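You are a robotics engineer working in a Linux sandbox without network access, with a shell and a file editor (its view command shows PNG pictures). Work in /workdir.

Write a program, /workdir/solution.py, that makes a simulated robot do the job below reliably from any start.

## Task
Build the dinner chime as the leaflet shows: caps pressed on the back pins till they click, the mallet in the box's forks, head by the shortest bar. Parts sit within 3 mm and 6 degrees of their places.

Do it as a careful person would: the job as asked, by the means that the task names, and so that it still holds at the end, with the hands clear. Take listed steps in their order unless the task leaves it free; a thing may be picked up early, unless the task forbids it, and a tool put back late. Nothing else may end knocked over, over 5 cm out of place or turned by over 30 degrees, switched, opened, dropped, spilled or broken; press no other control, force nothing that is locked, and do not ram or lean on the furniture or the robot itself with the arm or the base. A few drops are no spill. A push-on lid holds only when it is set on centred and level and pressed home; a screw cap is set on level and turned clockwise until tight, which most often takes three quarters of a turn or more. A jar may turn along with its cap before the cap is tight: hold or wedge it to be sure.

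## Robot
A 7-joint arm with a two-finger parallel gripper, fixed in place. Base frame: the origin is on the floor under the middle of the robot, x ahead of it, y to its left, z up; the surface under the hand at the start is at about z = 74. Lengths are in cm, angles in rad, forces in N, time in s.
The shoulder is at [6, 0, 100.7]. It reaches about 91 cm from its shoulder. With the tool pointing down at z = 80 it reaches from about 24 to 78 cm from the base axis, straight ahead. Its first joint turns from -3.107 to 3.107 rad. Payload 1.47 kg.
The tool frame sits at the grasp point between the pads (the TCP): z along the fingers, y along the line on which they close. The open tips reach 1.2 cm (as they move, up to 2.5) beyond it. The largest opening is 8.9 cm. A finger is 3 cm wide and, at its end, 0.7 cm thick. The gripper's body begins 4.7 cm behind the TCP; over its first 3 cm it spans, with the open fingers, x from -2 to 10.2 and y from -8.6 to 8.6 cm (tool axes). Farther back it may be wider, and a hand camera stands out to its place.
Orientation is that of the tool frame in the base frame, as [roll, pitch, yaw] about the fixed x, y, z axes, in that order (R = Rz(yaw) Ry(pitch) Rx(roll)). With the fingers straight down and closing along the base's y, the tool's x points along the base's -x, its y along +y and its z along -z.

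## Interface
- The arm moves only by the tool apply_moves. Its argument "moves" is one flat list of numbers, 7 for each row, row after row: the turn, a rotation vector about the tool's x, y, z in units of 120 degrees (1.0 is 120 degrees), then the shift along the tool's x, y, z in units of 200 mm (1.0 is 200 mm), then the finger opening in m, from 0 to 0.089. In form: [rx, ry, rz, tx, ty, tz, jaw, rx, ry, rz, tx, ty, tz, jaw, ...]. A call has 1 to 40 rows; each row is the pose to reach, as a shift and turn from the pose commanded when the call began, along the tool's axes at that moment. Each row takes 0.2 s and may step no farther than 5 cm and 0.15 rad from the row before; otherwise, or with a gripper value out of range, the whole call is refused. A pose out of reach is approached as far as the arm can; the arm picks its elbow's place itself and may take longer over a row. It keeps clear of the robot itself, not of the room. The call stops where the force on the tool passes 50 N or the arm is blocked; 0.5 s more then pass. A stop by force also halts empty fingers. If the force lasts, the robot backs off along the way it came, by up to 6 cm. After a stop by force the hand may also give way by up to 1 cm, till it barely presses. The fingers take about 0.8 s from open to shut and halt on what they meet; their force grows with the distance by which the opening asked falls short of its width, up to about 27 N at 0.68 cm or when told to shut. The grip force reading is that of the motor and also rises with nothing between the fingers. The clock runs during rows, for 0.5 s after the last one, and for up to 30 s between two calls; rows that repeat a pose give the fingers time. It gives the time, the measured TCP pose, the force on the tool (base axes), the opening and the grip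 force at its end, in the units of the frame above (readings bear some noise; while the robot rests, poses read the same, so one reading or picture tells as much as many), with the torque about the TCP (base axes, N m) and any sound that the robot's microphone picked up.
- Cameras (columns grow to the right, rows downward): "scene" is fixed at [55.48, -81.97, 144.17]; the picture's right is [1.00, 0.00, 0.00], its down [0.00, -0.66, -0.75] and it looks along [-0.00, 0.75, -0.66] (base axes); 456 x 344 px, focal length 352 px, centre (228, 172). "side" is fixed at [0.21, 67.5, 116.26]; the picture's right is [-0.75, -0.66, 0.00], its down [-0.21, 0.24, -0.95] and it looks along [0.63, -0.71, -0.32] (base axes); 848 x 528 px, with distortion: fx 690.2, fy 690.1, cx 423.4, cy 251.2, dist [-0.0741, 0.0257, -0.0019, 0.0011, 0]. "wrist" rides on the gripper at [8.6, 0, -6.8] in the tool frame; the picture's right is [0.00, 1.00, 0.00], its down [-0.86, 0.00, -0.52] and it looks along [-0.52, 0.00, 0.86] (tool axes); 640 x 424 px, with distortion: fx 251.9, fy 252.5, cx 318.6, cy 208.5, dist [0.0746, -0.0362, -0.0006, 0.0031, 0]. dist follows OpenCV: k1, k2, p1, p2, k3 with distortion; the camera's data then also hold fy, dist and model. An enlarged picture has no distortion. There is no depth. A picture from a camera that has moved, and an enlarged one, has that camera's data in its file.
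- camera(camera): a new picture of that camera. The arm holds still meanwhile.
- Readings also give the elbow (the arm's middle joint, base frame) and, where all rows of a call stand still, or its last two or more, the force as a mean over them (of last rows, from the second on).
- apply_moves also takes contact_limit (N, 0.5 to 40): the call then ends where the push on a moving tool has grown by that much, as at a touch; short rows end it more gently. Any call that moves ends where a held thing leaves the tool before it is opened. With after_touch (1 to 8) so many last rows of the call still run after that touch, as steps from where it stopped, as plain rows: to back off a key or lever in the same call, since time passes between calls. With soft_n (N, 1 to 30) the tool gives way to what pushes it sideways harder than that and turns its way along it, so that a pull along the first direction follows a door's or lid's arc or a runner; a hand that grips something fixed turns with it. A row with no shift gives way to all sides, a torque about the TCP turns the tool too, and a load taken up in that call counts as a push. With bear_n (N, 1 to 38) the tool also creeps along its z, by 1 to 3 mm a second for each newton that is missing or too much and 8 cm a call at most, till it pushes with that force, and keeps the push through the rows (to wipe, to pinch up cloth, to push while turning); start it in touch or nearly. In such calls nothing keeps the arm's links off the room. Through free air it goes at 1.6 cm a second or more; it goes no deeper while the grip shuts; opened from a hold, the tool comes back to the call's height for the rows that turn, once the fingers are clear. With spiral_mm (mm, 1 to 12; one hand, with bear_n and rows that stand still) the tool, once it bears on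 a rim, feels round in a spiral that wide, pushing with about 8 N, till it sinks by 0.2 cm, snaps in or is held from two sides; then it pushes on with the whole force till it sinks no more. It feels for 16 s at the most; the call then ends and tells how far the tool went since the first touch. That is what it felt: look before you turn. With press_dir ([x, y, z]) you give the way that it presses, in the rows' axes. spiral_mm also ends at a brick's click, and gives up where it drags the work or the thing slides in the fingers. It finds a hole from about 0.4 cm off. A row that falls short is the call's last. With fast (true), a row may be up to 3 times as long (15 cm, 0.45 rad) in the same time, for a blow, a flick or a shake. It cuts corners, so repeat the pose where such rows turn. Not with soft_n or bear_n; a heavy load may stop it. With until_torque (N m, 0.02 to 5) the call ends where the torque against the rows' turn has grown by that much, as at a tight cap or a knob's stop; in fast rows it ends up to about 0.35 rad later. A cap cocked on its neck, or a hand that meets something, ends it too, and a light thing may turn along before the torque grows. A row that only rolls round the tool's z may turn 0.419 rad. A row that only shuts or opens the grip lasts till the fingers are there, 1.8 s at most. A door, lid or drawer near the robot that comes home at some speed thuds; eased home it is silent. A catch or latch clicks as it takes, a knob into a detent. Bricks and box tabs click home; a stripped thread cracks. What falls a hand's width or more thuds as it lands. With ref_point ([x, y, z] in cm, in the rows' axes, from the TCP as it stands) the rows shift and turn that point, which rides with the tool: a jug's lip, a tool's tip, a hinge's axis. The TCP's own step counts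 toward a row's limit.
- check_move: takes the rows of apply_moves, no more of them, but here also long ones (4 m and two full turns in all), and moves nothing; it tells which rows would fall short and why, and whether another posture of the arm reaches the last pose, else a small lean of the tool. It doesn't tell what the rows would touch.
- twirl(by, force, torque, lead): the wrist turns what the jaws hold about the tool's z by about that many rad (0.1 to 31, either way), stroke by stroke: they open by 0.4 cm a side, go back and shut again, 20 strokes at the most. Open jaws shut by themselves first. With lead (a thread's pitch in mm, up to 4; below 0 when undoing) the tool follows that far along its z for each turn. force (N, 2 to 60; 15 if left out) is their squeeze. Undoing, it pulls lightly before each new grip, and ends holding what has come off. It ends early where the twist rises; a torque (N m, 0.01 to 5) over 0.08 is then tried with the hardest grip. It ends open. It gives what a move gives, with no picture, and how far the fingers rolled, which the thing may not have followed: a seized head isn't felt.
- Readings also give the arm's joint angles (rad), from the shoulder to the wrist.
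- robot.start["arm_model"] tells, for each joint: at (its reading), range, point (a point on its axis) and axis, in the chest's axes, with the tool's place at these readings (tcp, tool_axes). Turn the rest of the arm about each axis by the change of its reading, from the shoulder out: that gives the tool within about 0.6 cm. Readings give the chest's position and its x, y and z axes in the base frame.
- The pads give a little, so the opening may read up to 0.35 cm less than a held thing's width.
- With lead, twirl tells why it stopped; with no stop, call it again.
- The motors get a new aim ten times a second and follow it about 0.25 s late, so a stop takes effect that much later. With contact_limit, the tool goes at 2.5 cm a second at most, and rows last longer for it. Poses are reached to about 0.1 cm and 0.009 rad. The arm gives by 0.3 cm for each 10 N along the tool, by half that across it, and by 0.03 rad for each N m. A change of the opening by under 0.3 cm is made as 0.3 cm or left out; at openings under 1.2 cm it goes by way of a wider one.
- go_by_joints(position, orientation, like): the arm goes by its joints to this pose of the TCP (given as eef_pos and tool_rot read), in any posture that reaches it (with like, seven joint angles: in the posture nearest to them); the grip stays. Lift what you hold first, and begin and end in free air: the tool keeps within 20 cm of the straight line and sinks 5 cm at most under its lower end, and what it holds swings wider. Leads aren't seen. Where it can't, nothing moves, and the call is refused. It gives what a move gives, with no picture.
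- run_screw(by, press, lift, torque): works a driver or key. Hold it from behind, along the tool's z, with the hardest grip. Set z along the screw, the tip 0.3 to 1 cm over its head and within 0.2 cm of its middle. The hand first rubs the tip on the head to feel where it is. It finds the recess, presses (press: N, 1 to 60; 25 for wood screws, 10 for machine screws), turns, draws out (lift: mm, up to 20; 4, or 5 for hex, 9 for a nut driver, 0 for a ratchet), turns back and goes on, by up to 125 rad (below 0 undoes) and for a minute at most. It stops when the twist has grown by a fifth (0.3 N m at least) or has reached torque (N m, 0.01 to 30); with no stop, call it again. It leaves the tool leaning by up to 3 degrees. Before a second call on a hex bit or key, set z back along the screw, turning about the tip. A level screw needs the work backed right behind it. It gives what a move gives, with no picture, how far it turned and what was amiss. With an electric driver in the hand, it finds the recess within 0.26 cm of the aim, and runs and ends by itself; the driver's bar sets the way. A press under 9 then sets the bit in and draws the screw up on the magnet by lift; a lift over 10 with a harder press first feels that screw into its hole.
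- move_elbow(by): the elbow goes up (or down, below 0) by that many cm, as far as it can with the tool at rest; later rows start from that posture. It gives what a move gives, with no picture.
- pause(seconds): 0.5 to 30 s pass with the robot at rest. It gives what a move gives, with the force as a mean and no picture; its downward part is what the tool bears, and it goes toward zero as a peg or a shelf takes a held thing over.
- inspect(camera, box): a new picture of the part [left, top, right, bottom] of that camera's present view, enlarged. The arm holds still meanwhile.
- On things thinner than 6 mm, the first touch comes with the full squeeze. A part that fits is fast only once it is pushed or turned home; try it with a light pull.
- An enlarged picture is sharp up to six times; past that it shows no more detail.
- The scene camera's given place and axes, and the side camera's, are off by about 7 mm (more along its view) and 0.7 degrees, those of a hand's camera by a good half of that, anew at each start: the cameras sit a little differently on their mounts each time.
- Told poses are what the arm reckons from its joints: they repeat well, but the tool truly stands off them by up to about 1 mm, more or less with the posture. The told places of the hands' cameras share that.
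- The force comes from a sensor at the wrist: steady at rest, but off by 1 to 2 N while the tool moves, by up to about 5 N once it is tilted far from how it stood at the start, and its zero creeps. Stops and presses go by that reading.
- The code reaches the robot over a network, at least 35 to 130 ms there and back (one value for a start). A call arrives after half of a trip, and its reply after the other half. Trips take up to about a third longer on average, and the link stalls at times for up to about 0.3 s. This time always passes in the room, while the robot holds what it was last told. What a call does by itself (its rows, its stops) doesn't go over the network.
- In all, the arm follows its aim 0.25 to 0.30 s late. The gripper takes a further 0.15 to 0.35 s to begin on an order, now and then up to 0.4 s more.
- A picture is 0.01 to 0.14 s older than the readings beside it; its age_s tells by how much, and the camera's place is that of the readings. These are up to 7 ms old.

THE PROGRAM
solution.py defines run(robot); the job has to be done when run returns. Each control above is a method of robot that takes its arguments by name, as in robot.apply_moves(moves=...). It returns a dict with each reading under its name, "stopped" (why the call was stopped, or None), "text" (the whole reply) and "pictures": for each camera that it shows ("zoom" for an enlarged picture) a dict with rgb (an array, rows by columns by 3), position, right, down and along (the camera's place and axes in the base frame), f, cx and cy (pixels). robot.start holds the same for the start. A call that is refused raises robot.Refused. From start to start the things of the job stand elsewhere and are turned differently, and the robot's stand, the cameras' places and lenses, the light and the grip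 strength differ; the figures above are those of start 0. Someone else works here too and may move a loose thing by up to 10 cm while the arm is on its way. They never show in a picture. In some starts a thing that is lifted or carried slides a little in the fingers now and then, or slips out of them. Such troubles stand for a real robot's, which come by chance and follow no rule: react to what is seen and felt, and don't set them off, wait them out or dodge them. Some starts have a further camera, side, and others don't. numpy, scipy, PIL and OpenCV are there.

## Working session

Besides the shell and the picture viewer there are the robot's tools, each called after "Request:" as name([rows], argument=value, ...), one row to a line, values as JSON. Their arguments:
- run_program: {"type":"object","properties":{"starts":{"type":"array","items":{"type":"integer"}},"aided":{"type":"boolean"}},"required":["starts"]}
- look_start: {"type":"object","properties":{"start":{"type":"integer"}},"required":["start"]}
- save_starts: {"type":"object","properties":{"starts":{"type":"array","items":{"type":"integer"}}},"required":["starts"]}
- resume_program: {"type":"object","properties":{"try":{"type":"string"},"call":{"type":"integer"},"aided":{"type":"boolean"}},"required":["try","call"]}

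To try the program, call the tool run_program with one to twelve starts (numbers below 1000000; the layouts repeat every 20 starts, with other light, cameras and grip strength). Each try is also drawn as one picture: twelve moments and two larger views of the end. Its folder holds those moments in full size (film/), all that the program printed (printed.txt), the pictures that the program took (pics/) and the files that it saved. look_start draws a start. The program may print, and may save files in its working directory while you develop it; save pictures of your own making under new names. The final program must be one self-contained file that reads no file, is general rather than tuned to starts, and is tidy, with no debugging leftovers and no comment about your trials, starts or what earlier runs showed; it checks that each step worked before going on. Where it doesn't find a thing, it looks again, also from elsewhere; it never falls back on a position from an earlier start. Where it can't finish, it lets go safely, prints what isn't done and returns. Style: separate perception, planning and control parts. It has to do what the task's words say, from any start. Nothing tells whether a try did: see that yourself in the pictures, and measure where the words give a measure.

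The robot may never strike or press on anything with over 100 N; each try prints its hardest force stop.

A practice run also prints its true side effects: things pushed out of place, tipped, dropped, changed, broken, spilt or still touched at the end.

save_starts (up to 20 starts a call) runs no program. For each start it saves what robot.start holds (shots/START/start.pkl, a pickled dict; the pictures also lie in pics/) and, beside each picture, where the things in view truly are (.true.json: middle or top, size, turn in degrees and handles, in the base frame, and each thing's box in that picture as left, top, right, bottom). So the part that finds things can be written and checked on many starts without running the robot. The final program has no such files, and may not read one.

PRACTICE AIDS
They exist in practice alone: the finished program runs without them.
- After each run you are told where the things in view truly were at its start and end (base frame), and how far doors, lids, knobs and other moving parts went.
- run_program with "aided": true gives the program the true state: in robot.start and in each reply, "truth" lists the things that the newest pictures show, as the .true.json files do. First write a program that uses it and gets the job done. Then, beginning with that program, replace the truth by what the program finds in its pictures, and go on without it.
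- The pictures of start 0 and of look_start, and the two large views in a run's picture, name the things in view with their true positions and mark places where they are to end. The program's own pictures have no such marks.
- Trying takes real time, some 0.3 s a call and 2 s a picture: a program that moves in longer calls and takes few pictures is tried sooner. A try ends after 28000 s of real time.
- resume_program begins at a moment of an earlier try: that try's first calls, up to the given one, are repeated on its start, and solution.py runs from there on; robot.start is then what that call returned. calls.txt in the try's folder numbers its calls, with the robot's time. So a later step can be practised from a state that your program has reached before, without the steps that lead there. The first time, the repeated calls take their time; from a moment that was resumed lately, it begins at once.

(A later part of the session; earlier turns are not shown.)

Request:
run_program(starts=[0,21,23,28], aided=true)

```text
start 0: the program ran to its end; ended at 375 s after 241 calls; force stops 0; side effects: none; picture: runs/008_start0/film.png
truly, at the start (base frame, cm): sound box middle [64.3, -3.7, 77.5], turned -90.0 degrees; cushion strip middle [58.9, -26.3, 74.5], turned -1.0 degrees; cushion strip middle [57.3, -30.5, 74.5], turned 2.0 degrees; longest chime bar middle [62.1, 25.1, 75.7], turned -120.0 degrees; long chime bar middle [67.8, 34.8, 75.7], turned -120.0 degrees; short chime bar middle [59.3, 20.3, 75.7], turned -120.0 degrees; shortest chime bar middle [64.9, 29.9, 75.7], turned -120.0 degrees; mallet middle [50.5, -45.8, 76.5], turned 1.0 degrees; pin cap middle [45.4, -39.8, 74.8], turned -58.0 degrees; pin cap middle [52.0,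 -36.1, 74.8], turned -107.0 degrees; pin cap middle [56.2, -36.5, 74.8], turned -64.0 degrees; pin cap middle [73.5, -44.1, 74.8], turned 99.0 degrees; mallet holder middle [50.2, -45.9, 75.6], turned 1.0 degrees
truly, at the end (base frame, cm): sound box middle [64.3, -3.7, 77.5], turned -90.0 degrees; cushion strip middle [61.4, -3.8, 78.9], turned 96.0 degrees; cushion strip middle [70.3, -3.7, 78.9], turned 84.0 degrees; longest chime bar middle [65.8, 4.6, 79.7], turned -90.0 degrees; long chime bar middle [65.9, -0.9, 79.7], turned -90.0 degrees; short chime bar middle [65.9, -6.5, 79.7], turned -90.0 degrees; shortest chime bar middle [65.9, -12.2, 79.7], turned -90.0 degrees; mallet middle [53.5, -3.7, 80.3], turned -90.0 degrees; pin cap middle [71.1, 4.7, 81.0], turned -9.0 degrees; pin cap middle [70.0, -6.5, 81.0], turned -76.0 degrees; pin cap middle [70.5, -0.9, 81.0], turned -33.0 degrees; pin cap middle [69.4, -12.1, 81.0], turned 121.0 degrees; bar rest middle [63.5, 27.5, 74.7], turned -120.0 degrees; leaflet middle [94.4, -19.2, 87.3], turned -83.0 degrees
t 375 calls 241 done 11

start 21: the program ran to its end; ended at 107 s after 44 calls; force stops 0; side effects: none; picture: runs/008_start21/film.png
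truly, at the start (base frame, cm): sound box middle [65.8, -4.9, 77.5], turned -85.0 degrees; cushion strip middle [40.4, -21.3, 74.5], turned -28.0 degrees; cushion strip middle [68.4, -25.7, 74.5], turned -15.0 degrees; longest chime bar middle [70.1, 24.4, 75.7], turned -84.0 degrees; long chime bar middle [68.8, 35.5, 75.7], turned -84.0 degrees; short chime bar middle [70.7, 18.8, 75.7], turned -84.0 degrees; shortest chime bar middle [69.5, 29.9, 75.7], turned -84.0 degrees; mallet middle [69.2, -45.4, 76.5], turned -27.0 degrees; pin cap middle [40.0, -29.7, 74.8], turned -94.0 degrees; pin cap middle [53.9, -29.6, 74.8], turned 92.0 degrees; pin cap middle [56.4, -34.7, 74.8], turned -73.0 degrees; pin cap middle [76.3, -36.0, 74.8], turned -83.0 degrees; bar rest middle [69.8, 27.1, 74.7], turned -84.0 degrees
truly, at the end (base frame, cm): sound box middle [67.5, 0.4, 77.5], turned -85.0 degrees; cushion strip middle [40.4, -21.3, 74.5], turned -28.0 degrees; cushion strip middle [68.4, -25.7, 74.5], turned -15.0 degrees; longest chime bar middle [70.1, 24.4, 75.7], turned -84.0 degrees; long chime bar middle [68.8, 35.5, 75.7], turned -84.0 degrees; short chime bar middle [70.7, 18.8, 75.7], turned -84.0 degrees; shortest chime bar middle [69.5, 29.9, 75.7], turned -84.0 degrees; mallet middle [69.2, -45.4, 76.5], turned -27.0 degrees; pin cap middle [40.0, -29.7, 74.8], turned -94.0 degrees; pin cap middle [53.9, -29.6, 74.8], turned 92.0 degrees; pin cap middle [56.4, -34.7, 74.8], turned -73.0 degrees; pin cap middle [76.3, -36.0, 74.8], turned -83.0 degrees; mallet holder middle [69.0, -45.2, 75.6], turned -27.0 degrees; leaflet middle [93.1, -5.1, 87.3], turned -83.0 degrees
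[26] back cushion strip: the fingers did not close on the part
[35] back cushion strip: the fingers did not close on the part
[44] back cushion strip: the fingers did not close on the part
[44] Not done: the back cushion strip could not be seated
t 107 calls 44 done 0

start 23: the program ran to its end; ended at 381 s after 237 calls; force stops 0; side effects: chime mallet is still touched; picture: runs/008_start23/film.png
truly, at the start (base frame, cm): sound box middle [64.6, -6.7, 77.5], turned 17.0 degrees; cushion strip middle [37.3, -19.3, 74.5], turned -110.0 degrees; cushion strip middle [55.9, -31.5, 74.5], turned 5.0 degrees; longest chime bar middle [54.1, 22.1, 75.7], turned -101.0 degrees; long chime bar middle [56.4, 33.1, 75.7], turned -101.0 degrees; short chime bar middle [53.0, 16.6, 75.7], turned -101.0 degrees; shortest chime bar middle [55.2, 27.6, 75.7], turned -101.0 degrees; mallet middle [58.8, -45.0, 76.5], turned -7.0 degrees; pin cap middle [49.6, -37.3, 74.8], turned -81.0 degrees; pin cap middle [57.2, -39.4, 74.8], turned -91.0 degrees; pin cap middle [69.5, -31.0, 74.8], turned -20.0 degrees; pin cap middle [57.0, -26.5, 74.8], turned -168.0 degrees; bar rest middle [54.7, 24.9, 74.7], turned -101.0 degrees
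truly, at the end (base frame, cm): sound box middle [64.6, -6.7, 77.5], turned 17.0 degrees; cushion strip middle [62.9, -1.0, 78.9], turned -168.0 degrees; cushion strip middle [65.5, -9.4, 78.9], turned 23.0 degrees; longest chime bar middle [56.2, -7.7, 79.7], turned -163.0 degrees; long chime bar middle [61.5, -6.0, 79.7], turned -163.0 degrees; short chime bar middle [66.8, -4.4, 79.7], turned -163.0 degrees; shortest chime bar middle [72.1, -2.7, 79.7], turned -163.0 degrees; mallet middle [68.1, -17.1, 80.9], turned 17.0 degrees; pin cap middle [54.6, -2.7, 81.0], turned -45.0 degrees; pin cap middle [60.1, -1.6, 81.0], turned -58.0 degrees; pin cap middle [71.1, 0.7, 81.0], turned 4.0 degrees; pin cap middle [65.6, -0.4, 81.0], turned -148.0 degrees; leaflet middle [95.3, -5.2, 87.3], turned -96.0 degrees; mallet holder middle [58.5, -44.9, 75.6], turned -7.0 degrees; bar rest middle [54.7, 24.9, 74.7], turned -101.0 degrees
[237] mallet: it did not go on
[237] Not done: the mallet could not be seated
t 381 calls 237 done 10

start 28: the program ran to its end; ended at 361 s after 238 calls; force stops 0; side effects: none; picture: runs/008_start28/film.png
truly, at the start (base frame, cm): sound box middle [52.1, -45.2, 77.5], turned -118.0 degrees; cushion strip middle [41.9, -67.3, 74.5], turned -43.0 degrees; cushion strip middle [20.1, -35.7, 74.5], turned 120.0 degrees; longest chime bar middle [65.9, -17.7, 75.7], turned -115.0 degrees; long chime bar middle [70.7, -7.6, 75.7], turned -115.0 degrees; short chime bar middle [63.5, -22.8, 75.7], turned -115.0 degrees; shortest chime bar middle [68.3, -12.7, 75.7], turned -115.0 degrees; mallet middle [22.0, -64.3, 76.5], turned -38.0 degrees; pin cap middle [32.2, -52.8, 74.8], turned -145.0 degrees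; pin cap middle [25.4, -53.8, 74.8], turned -132.0 degrees; pin cap middle [29.5, -63.3, 74.8], turned -135.0 degrees; pin cap middle [34.1, -65.7, 74.8], turned -137.0 degrees; bar rest middle [67.1, -15.2, 74.7], turned -115.0 degrees
truly, at the end (base frame, cm): sound box middle [52.1, -45.2, 77.5], turned -118.0 degrees; cushion strip middle [49.5, -43.8, 78.9], turned -113.0 degrees; cushion strip middle [57.4, -47.9, 78.9], turned -124.0 degrees; longest chime bar middle [57.4, -38.5, 79.7], turned -118.0 degrees; long chime bar middle [54.8, -43.4, 79.7], turned -118.0 degrees; short chime bar middle [52.1, -48.4, 79.7], turned -118.0 degrees; shortest chime bar middle [49.5, -53.3, 79.7], turned -119.0 degrees; mallet middle [42.4, -40.0, 80.3], turned -118.0 degrees; pin cap middle [52.6, -55.0, 81.0], turned -174.0 degrees; pin cap middle [62.0, -40.9, 81.0], turned -99.0 degrees; pin cap middle [55.7, -50.3, 81.0], turned -108.0 degrees; pin cap middle [58.9, -45.6, 81.0], turned -114.0 degrees; leaflet middle [74.5, -63.7, 87.3], turned -133.0 degrees; bar rest middle [67.1, -15.2, 74.7], turned -115.0 degrees; mallet holder middle [21.9, -64.0, 75.6], turned -39.0 degrees
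t 361 calls 238 done 11
```

```bash
cd /workdir; sed -n 1,75p runs/008_start0/log.txt | cut -c1-230; echo ...; grep -n -A34 '===== cap of the longest' runs/008_start0/log.txt | cut -c1-260; grep -ci click runs/008_*/log.txt
```

```text
[1 5s]    apply 20  [31.88, -45.07, 112.03] F [0.0, -1.1, 0.2] o 8.88 g 0.1 joints allow a turn about the tool's z of: [3.142, -3.665]
[3 8s]    apply 12  [54.88, -17.74, 111.98] F [0.2, -0.5, -0.1] o 8.88 g 0.0 joints allow a turn about the tool's z of: [3.665, -3.142]
[5 11s]    apply 12  [54.72, 17.76, 112.03] F [0.2, 0.0, 0.0] o 8.88 g 0.0 joints allow a turn about the tool's z of: [3.665, -3.142]
[7 15s]    apply 17  [63.65, 0.17, 95.68] F [0.6, -0.5, 0.0] o 8.88 g 0.1 joints allow a turn about the tool's z of: [1.396, -5.061]
[9 19s]    apply 14  [57.55, -2.59, 94.65] F [0.2, -0.1, -0.3] o 8.88 g 0.1 joints allow a turn about the tool's z of: [3.142, -2.967]
[11 22s]    apply 15  [64.12, -2.93, 95.98] F [0.4, -0.3, -0.1] o 8.88 g 0.1 joints allow a turn about the tool's z of: [4.538, -2.094]
[12 22s] fit_mount box (64.31 -3.76 78.32|0.0 0.0 -90.0) <0.85 0.21 0.02|0.0 0.0 -0.0> sup 0.98 seen 0.85 err 0.36 sd [0.09 0.09 0.33 0.07 0.07 0.09]
[13 25s]    apply 5  [56.22, -3.77, 86.31] F [0.1, -0.3, -0.3] o 0.0 g 21.7 joints allow a turn about the tool's z of: [4.538, -2.269]
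[14 29s]    apply 21 {'contact_limit': 3.0} [56.26, -3.82, 80.83] F [0.5, -0.1, 0.8] o 0.0 g 20.9 joints allow a turn about the tool's z of: [5.061, -2.269] / stopped in row 17: the force on the tool changed by as much as was aske
[14 29s] fit_mount box (64.30 -3.76 78.36|0.0 -0.0 -90.0) <-0.00 -0.00 -0.01|0.0 -0.0 -0.0> sup 0.98 seen 0.85 err 0.36 sd [0.09 0.09 0.33 0.07 0.07 0.09]
[14 29s] update 2 s21(57.2 -30.5 q0.80) s21(58.7 -26.4 q0.78) m20(50.3 -45.8 q0.80) c2(73.3 -44.1 q0.80) c2(56.2 -36.4 q0.78) c2(51.9 -36.1 q0.80) c2(45.3 -39.8 q0.80) n 7
[14 29s] update 4 s21(58.9 -26.3 q0.80) s21(57.3 -30.4 q0.80) m20(50.4 -46.0 q0.74) c2(73.4 -44.1 q0.80) c2(56.2 -36.5 q0.80) c2(51.9 -36.1 q0.80) c2(45.3 -39.8 q0.80) b17(67.7 34.8 q0.76) b19(62.1 25.1 q0.74) b13(64.8 30.0 q0.73)
[14 29s] update 6 s21(59.0 -26.5 q0.79) s21(57.3 -30.6 q0.79) c2(56.3 -36.6 q0.80) c2(52.0 -36.3 q0.80) c2(45.3 -40.0 q0.70) b17(67.8 34.7 q0.80) b13(65.0 29.8 q0.79) b19(62.1 25.1 q0.79) b15(59.3 20.2 q0.79) n 11
[14 29s] update 8 b19(62.1 25.1 q0.72) b13(65.0 30.0 q0.70) b17(67.7 34.8 q0.76) n 11
[14 29s] update 10 s21(58.9 -26.4 q0.79) s21(57.3 -30.5 q0.80) c2(56.2 -36.6 q0.80) c2(52.0 -36.2 q0.80) c2(45.3 -40.0 q0.64) b19(62.0 25.1 q0.79) b15(59.2 20.3 q0.67) n 11
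[14 29s] update 12 s21(58.9 -26.4 q0.75) s21(57.3 -30.5 q0.80) c2(56.2 -36.5 q0.80) c2(51.9 -36.3 q0.73) c2(73.6 -44.2 q0.51) c2(45.2 -40.0 q0.80) n 11
[14 29s] ===== back cushion strip table_z 74.07
[14 29s] plan strip (58.94 -26.42 74.57|-0.0 0.0 178.7) ('c0.1', array([-1.3 ,  0.  ,  0.01]), 't24 s53.4', '(-2.00 -0.00 2.19|-180.0 0.0 0.0)')
[14 29s] plan strip (57.30 -30.53 74.57|0.0 -0.0 2.1) ('c0.1', array([2.07, 0.01, 0.01]), 't32 s53.8', '(-2.00 -0.00 2.19|-180.0 0.0 0.0)')
[15 31s]    apply 3  [56.26, -3.8, 87.12] F [0.4, -0.2, 0.0] o 0.0 g 21.8 joints allow a turn about the tool's z of: [4.538, -2.269]
[16 34s]    apply 13  [59.25, -30.46, 87.02] F [0.6, -0.6, 0.1] o 5.09 g 0.0 joints allow a turn about the tool's z of: [3.84, -2.793]
[17 34s] follow strip (57.29 -30.45 74.56|0.0 -0.0 2.0) <-0.01 0.07 -0.00|-0.0 -0.0 -0.1> sup 1.00 seen 1.00 err 0.20 sd [0.21 0.08 0.19 0.11 0.11 0.07]
[18 38s]    apply 17 {'contact_limit': 6.0} [59.3, -30.43, 79.59] F [0.3, -0.6, 0.2] o 3.07 g 0.1 joints allow a turn about the tool's z of: [4.014, -2.967]
[19 38s] follow strip (57.25 -30.44 74.55|0.0 -0.0 2.0) <-0.03 0.01 -0.01|-0.0 -0.0 -0.0> sup 0.99 seen 1.00 err 0.27 sd [0.16 0.06 0.17 0.11 0.1  0.05]
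[20 40s]    apply 3  [59.29, -30.38, 78.55] F [0.5, -0.4, 0.2] o 3.04 g 0.0 joints allow a turn about the tool's z of: [4.014, -2.967]
[21 42s]    apply 7 {'contact_limit': 4.0} [59.25, -30.41, 76.74] F [0.2, -0.2, -0.1] o 3.04 g 0.1 joints allow a turn about the tool's z of: [4.014, -2.967]
[22 43s]    apply 1  [59.22, -30.41, 76.75] F [0.2, -0.2, -0.4] o 1.73 g 26.4 joints allow a turn about the tool's z of: [4.014, -2.967]
[23 44s]    apply 4  [59.17, -30.36, 79.23] F [0.0, -0.4, -0.3] o 1.73 g 27.3 joints allow a turn about the tool's z of: [4.014, -2.967]
[23 44s] -- seat
[24 46s]    apply 4  [59.22, -30.31, 86.98] F [0.3, -0.5, -0.5] o 1.73 g 26.5 joints allow a turn about the tool's z of: [3.84, -2.793]
[25 50s]    apply 17  [70.33, -1.76, 87.05] F [0.3, -0.5, -0.4] o 1.73 g 27.0 joints allow a turn about the tool's z of: [4.712, -1.92]
[26 50s] in_hand strip (-1.88 -0.06 2.39|180.0 -1.1 -0.3) <0.12 0.06 -0.20|-0.0 1.1 0.3> sup 0.98 seen 0.75 err 0.54 sd [0.1  0.09 0.31 0.56 0.18 0.06]
[26 50s] follow_box box (64.29 -3.76 78.37|0.0 0.0 -90.0) <0.00 -0.01 -0.00|0.0 0.0 -0.0> sup 0.99 seen 0.48 err 0.36 sd [0.1  0.11 0.08 0.05 0.05 0.07]
[27 52s]    apply 7  [70.43, -2.02, 84.64] F [0.6, -0.6, -0.2] o 1.73 g 27.2 joints allow a turn about the tool's z of: [4.887, -1.92]
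[28 52s] in_hand strip (-1.89 -0.05 2.38|180.0 -1.0 -0.3) <-0.00 -0.00 0.01|-0.0 -0.1 0.0> sup 0.96 seen 0.74 err 0.49 sd [0.11 0.09 0.3  0.56 0.18 0.06]
[28 52s] follow_box box (64.31 -3.76 78.37|0.0 -0.0 -90.1) <-0.00 0.02 0.00|0.0 -0.0 -0.1> sup 0.93 seen 0.40 err 0.42 sd [0.13 0.12 0.08 0.05 0.05 0.09]
[29 53s]    apply 3  [70.42, -2.05, 84.41] F [0.5, -0.3, -0.5] o 1.73 g 27.5 joints allow a turn about the tool's z of: [4.887, -1.92]
[30 57s]    apply 17 {'contact_limit': 4.0} [70.48, -1.92, 81.23] F [-0.7, 0.2, 2.9] o 1.73 g 27.5 joints allow a turn about the tool's z of: [4.887, -1.92]
[31 58s]    apply 1  [70.47, -1.92, 81.11] F [0.4, -0.1, -0.2] o 2.8 g 0.1 joints allow a turn about the tool's z of: [4.887, -1.92]
[32 60s]    apply 8  [70.47, -1.93, 87.06] F [0.1, -0.3, -0.1] o 2.8 g 0.0 joints allow a turn about the tool's z of: [4.887, -1.92]
[33 60s] ===== front cushion strip table_z 74.07
[33 60s] plan strip (58.94 -26.42 74.57|-0.0 0.0 178.7) ('c0.1', array([-1.3 ,  0.  ,  0.01]), 't24 s53.4', '(-2.00 -0.00 2.19|-180.0 0.0 0.0)')
[34 64s]    apply 15  [60.79, -26.54, 87.03] F [0.4, -0.1, -0.1] o 5.09 g 0.0 joints allow a turn about the tool's z of: [3.84, -2.967]
[35 64s] follow strip (58.91 -26.36 74.56|-0.0 0.0 178.7) <0.03 -0.05 -0.00|0.0 0.0 0.0> sup 0.99 seen 1.00 err 0.23 sd [0.24 0.08 0.2  0.11 0.11 0.07]
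[36 68s]    apply 17 {'contact_limit': 6.0} [60.94, -26.39, 79.56] F [0.8, -0.1, 0.1] o 3.07 g 0.0 joints allow a turn about the tool's z of: [4.014, -3.142]
[37 68s] follow strip (58.90 -26.35 74.56|-0.0 -0.0 178.7) <0.01 -0.01 0.00|0.0 -0.0 -0.0> sup 1.00 seen 1.00 err 0.28 sd [0.15 0.06 0.17 0.11 0.1  0.05]
[38 70s]    apply 3  [60.86, -26.49, 78.59] F [0.5, -0.6, 0.0] o 3.07 g 0.0 joints allow a turn about the tool's z of: [4.014, -3.142]
[39 72s]    apply 7 {'contact_limit': 4.0} [60.91, -26.36, 76.65] F [0.5, -0.3, 0.3] o 3.07 g 0.1 joints allow a turn about the tool's z of: [4.014, -3.142]
[40 73s]    apply 1  [60.93, -26.36, 76.78] F [0.2, -0.3, 0.1] o 1.76 g 26.3 joints allow a turn about the tool's z of: [4.014, -3.142]
[41 74s]    apply 4  [60.9, -26.32, 79.22] F [0.4, -0.4, -0.4] o 1.76 g 27.2 joints allow a turn about the tool's z of: [4.014, -3.142]
[41 74s] -- seat
[42 76s]    apply 4  [60.93, -26.34, 87.01] F [0.4, -0.2, -0.6] o 1.76 g 26.7 joints allow a turn about the tool's z of: [3.84, -2.967]
[43 80s]    apply 19  [61.23, -1.72, 87.04] F [0.1, 0.0, -0.5] o 1.76 g 26.9 joints allow a turn about the tool's z of: [4.887, -1.92]
[44 80s] in_hand strip (-1.99 -0.04 2.41|180.0 -1.5 -0.5) <0.01 0.04 -0.22|-0.0 1.5 0.5> sup 0.92 seen 0.74 err 0.56 sd [0.11 0.08 0.32 0.56 0.19 0.05]
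[44 80s] follow_box box (64.32 -3.76 78.36|-0.0 -0.0 -90.1) <0.00 0.01 -0.01|-0.0 -0.0 0.1> sup 0.99 seen 0.52 err 0.34 sd [0.12 0.12 0.08 0.05 0.05 0.07]
[45 82s]    apply 6  [61.23, -1.88, 84.7] F [0.4, -0.4, 0.2] o 1.76 g 26.9 joints allow a turn about the tool's z of: [4.887, -1.92]
[46 82s] in_hand strip (-2.00 -0.06 2.42|180.0 -1.5 -0.3) <-0.01 0.02 -0.01|-0.0 0.0 -0.2> sup 1.00 seen 0.76 err 0.51 sd [0.13 0.09 0.32 0.56 0.19 0.06]
[46 82s] follow_box box (64.35 -3.76 78.37|-0.0 0.0 -89.9) <0.00 0.03 0.00|-0.0 0.0 0.1> sup 0.98 seen 0.44 err 0.47 sd [0.13 0.14 0.08 0.05 0.05 0.09]
[47 83s]    apply 3  [61.23, -1.89, 84.42] F [0.8, -0.1, -0.7] o 1.76 g 26.6 joints allow a turn about the tool's z of: [5.411, -1.92]
[48 88s]    apply 17 {'contact_limit': 4.0} [61.27, -1.86, 81.43] F [0.1, 0.0, 0.1] o 1.73 g 26.5 joints allow a turn about the tool's z of: [5.411, -1.92] / stopped in row 17: the force on the tool changed by as much as was asked
[49 89s]    apply 1  [61.38, -1.87, 81.4] F [0.1, -0.1, 0.1] o 2.8 g 0.0 joints allow a turn about the tool's z of: [5.411, -1.92]
[50 91s]    apply 8  [61.29, -1.83, 87.11] F [0.2, -0.2, 0.4] o 2.8 g 0.1 joints allow a turn about the tool's z of: [4.887, -1.92]
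[51 91s] ===== longest bar table_z 74.07
[51 91s] plan bar (62.03 25.09 75.76|0.0 0.0 149.6) ('c0.3', array([-30.36,   0.03,  -0.03]), 't-54 s53.8', '(0.00 -0.00 1.58|-180.0 0.0 0.0)')
[52 96s]    apply 21  [61.94, 25.08, 87.17] F [0.3, -0.1, 0.1] o 6.48 g 0.0 joints allow a turn about the tool's z of: [2.269, -4.538]
[53 96s] follow bar (62.17 25.06 75.76|0.0 0.0 149.6) <-0.14 -0.04 -0.00|-0.0 0.0 0.0> sup 0.98 seen 1.00 err 0.31 sd [0.13 0.08 0.18 0.11 0.11 0.08]
[54 100s]    apply 17 {'contact_limit': 6.0} [62.18, 24.98, 80.19] F [0.1, -0.2, 0.3] o 4.48 g 0.2 joints allow a turn about the tool's z of: [2.618, -4.538]
[55 100s] follow bar (62.14 25.08 75.75|0.0 0.0 149.7) <0.04 -0.01 -0.01|0.0 -0.0 0.1> sup 0.98 seen 1.00 err 0.35 sd [0.08 0.06 0.15 0.11 0.1  0.06]
[56 101s]    apply 3  [62.19, 25.13, 79.1] F [0.4, -0.4, 0.1] o 4.48 g 0.1 joints allow a turn about the tool's z of: [2.618, -4.538]
[57 103s]    apply 6 {'contact_limit': 4.0} [62.12, 25.06, 77.31] F [0.0, -0.5, 0.3] o 4.48 g 0.0 joints allow a turn about the tool's z of: [2.618, -4.538]
[58 104s]    apply 1  [62.17, 25.0, 77.28] F [0.5, -0.5, 0.5] o 3.2 g 26.5 joints allow a turn about the tool's z of: [2.618, -4.538]
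[59 106s]    apply 4  [62.19, 25.03, 79.89] F [0.3, 0.1, -1.0] o 3.2 g 26.8 joints allow a turn about the tool's z of: [2.618, -4.538]
[59 106s] -- seat
[60 107s]    apply 3  [62.12, 24.99, 87.03] F [0.3, 0.1, -0.6] o 3.2 g 26.9 joints allow a turn about the tool's z of: [2.269, -4.538]
[61 110s]    apply 10  [65.88, 4.65, 86.95] F [0.1, -0.3, -0.8] o 3.2 g 26.6 joints allow a turn about the tool's z of: [3.142, -3.665]
...
151:[123 204s] ===== cap of the longest bar table_z 74.07
152-[123 204s] plan cap (56.16 -36.50 74.87|0.0 -0.0 76.9) ('c0.0', array([-28.12,  15.  ,   0.  ]), 't8 s48.4', '(-0.65 -0.00 2.29|180.0 -15.0 -0.0)')
153-[123 204s] plan cap (51.87 -36.34 74.87|0.0 -0.0 74.4) ('c0.0', array([-30.59,  15.  ,  -0.  ]), 't8 s44.9', '(-0.65 -0.00 2.29|180.0 -15.0 -0.0)')
154-[123 204s] plan cap (73.57 -44.23 74.87|0.0 -0.0 97.6) ('c0.7', array([-22.42,  36.  ,   0.  ]), 't11 s60.3', '(-1.05 -0.00 2.30|180.0 -36.0 -0.0)')
155-[123 204s] plan cap (45.23 -40.05 74.87|-0.0 -0.0 71.0) ('c0.0', array([-34.05,  15.  ,   0.  ]), 't12 s42.5', '(-0.65 -0.00 2.29|180.0 -15.0 -0.0)')
156-[124 207s]    apply 11  [45.18, -40.01, 87.11] F [0.5, -0.7, 1.1] o 4.88 g 0.0 joints allow a turn about the tool's z of: [4.014, -3.491]
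157-[125 207s] follow cap (45.31 -39.76 74.87|0.0 -0.0 71.0) <0.30 0.01 -0.00|0.0 -0.0 0.0> sup 1.00 seen 1.00 err 0.25 sd [0.29 0.35 0.2  0.11 0.11 0.11]
158-[126 211s]    apply 17 {'contact_limit': 6.0} [45.42, -39.8, 80.12] F [0.5, -0.2, 1.0] o 2.88 g 0.1 joints allow a turn about the tool's z of: [4.014, -3.491]
159-[127 211s] follow cap (45.37 -39.78 74.87|0.0 -0.0 71.0) <0.00 -0.06 -0.00|0.0 -0.0 0.0> sup 1.00 seen 1.00 err 0.39 sd [0.18 0.25 0.2  0.11 0.11 0.11]
160-[128 212s]    apply 3  [45.4, -39.89, 79.03] F [0.4, 0.0, 1.1] o 2.88 g 0.2 joints allow a turn about the tool's z of: [4.014, -3.491]
161-[129 214s]    apply 6 {'contact_limit': 4.0} [45.42, -39.77, 77.25] F [0.4, -0.4, 1.1] o 2.88 g 0.0 joints allow a turn about the tool's z of: [4.014, -3.491]
162-[130 215s]    apply 1  [45.42, -39.77, 77.24] F [0.4, -0.4, 0.8] o 1.6 g 26.7 joints allow a turn about the tool's z of: [4.014, -3.491]
163-[131 216s]    apply 4  [45.43, -39.75, 79.73] F [0.8, -0.6, 0.5] o 1.6 g 27.1 joints allow a turn about the tool's z of: [4.014, -3.491]
164-[131 216s] -- seat
165-[132 218s]    apply 4  [45.39, -39.79, 87.06] F [0.7, -0.4, 0.4] o 1.6 g 26.4 joints allow a turn about the tool's z of: [4.014, -3.491]
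166-[133 223s]    apply 21  [71.0, 4.67, 87.24] F [0.2, 0.0, 0.7] o 1.6 g 27.2 joints allow a turn about the tool's z of: [3.665, -3.316]
167-[135 223s] in_hand cap (-0.80 -0.06 2.42|-180.0 -11.8 0.0) <-0.11 0.06 -0.16|0.0 -3.2 0.0> sup 0.69 seen 1.00 err 0.44 sd [0.31 0.05 0.45 0.27 1.13 0.06]
168-[135 223s] follow_box box (64.26 -3.80 78.38|0.0 -0.1 -89.9) <0.03 -0.00 0.01|0.0 -0.1 -0.1> sup 1.00 seen 0.24 err 0.35 sd [0.28 3.   0.09 0.05 0.05 0.18]
169-[136 225s]    apply 6  [71.22, 4.64, 85.1] F [0.4, -0.1, 0.3] o 1.6 g 26.7 joints allow a turn about the tool's z of: [3.665, -3.316]
170-[138 225s] in_hand cap (-0.83 -0.06 2.44|-179.9 -10.8 0.0) <-0.02 0.01 -0.03|0.0 -1.0 0.0> sup 0.70 seen 1.00 err 0.42 sd [0.33 0.05 0.43 0.27 1.12 0.06]
171-[138 225s] follow_box box (64.22 -3.83 78.38|0.0 -0.0 -89.7) <0.03 -0.03 0.01|0.0 -0.0 0.2> sup 1.00 seen 0.22 err 0.53 sd [0.32 1.41 0.09 0.05 0.05 0.21]
172-[139 226s]    apply 3  [71.28, 4.59, 84.73] F [0.7, -0.1, 0.4] o 1.6 g 26.6 joints allow a turn about the tool's z of: [3.665, -3.316]
173-[140 229s]    apply 9 {'contact_limit': 4.0} [71.29, 4.64, 83.52] F [-0.5, -0.5, 1.7] o 1.6 g 26.8 joints allow a turn about the tool's z of: [3.665, -3.316] / stopped in row 9: the force on the tool changed by as much as was asked; the commanded pose now 
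174-[141 232s]    apply 12 {'contact_limit': 25.0} [71.3, 4.65, 83.38] F [-10.1, -1.2, 17.5] o 1.6 g 27.2 joints allow a turn about the tool's z of: [3.665, -3.316] / heard: snap
175-[142 233s]    apply 1  [71.4, 4.64, 83.36] F [0.1, -0.1, 0.6] o 2.56 g 0.0 joints allow a turn about the tool's z of: [3.665, -3.316]
176-[143 235s]    apply 6  [71.32, 4.73, 85.85] F [0.2, -0.3, 0.3] o 2.56 g 0.0 joints allow a turn about the tool's z of: [3.665, -3.316]
177-[144 235s] ===== cap of the long bar table_z 74.07
178-[144 235s] plan cap (56.16 -36.50 74.87|0.0 -0.0 76.9) ('c0.0', array([-28.12,  15.  ,   0.  ]), 't8 s48.4', '(-0.65 -0.00 2.29|180.0 -15.0 -0.0)')
179-[144 235s] plan cap (51.87 -36.34 74.87|0.0 -0.0 74.4) ('c0.0', array([-30.59,  15.  ,  -0.  ]), 't8 s44.9', '(-0.65 -0.00 2.29|180.0 -15.0 -0.0)')
180-[144 235s] plan cap (73.57 -44.23 74.87|0.0 -0.0 97.6) ('c0.7', array([-22.42,  36.  ,   0.  ]), 't11 s60.3', '(-1.05 -0.00 2.30|180.0 -36.0 -0.0)')
181-[145 236s]    apply 1  [71.34, 4.71, 87.07] F [0.4, 0.2, 0.2] o 2.56 g 0.0 joints allow a turn about the tool's z of: [3.665, -3.316]
182-[146 240s]    apply 14  [56.12, -36.53, 87.08] F [0.6, 0.0, 0.8] o 4.83 g 0.0 joints allow a turn about the tool's z of: [3.84, -3.491]
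183-[147 240s] follow cap (56.18 -36.46 74.87|0.0 -0.0 76.9) <0.05 -0.01 -0.00|0.0 -0.0 0.0> sup 1.00 seen 1.00 err 0.25 sd [0.28 0.34 0.2  0.11 0.11 0.11]
184-[148 244s]    apply 17 {'contact_limit': 6.0} [56.26, -36.51, 80.08] F [0.7, -0.6, 0.7] o 2.85 g 0.0 joints allow a turn about the tool's z of: [3.84, -3.491]
185-[149 244s] follow cap (56.19 -36.45 74.87|0.0 -0.0 76.9) <0.01 -0.00 -0.00|0.0 -0.0 0.0> sup 1.00 seen 1.00 err 0.35 sd [0.17 0.24 0.2  0.11 0.11 0.11]
runs/008_start0/log.txt:0
runs/008_start21/log.txt:0
runs/008_start23/log.txt:0
runs/008_start28/log.txt:0
```

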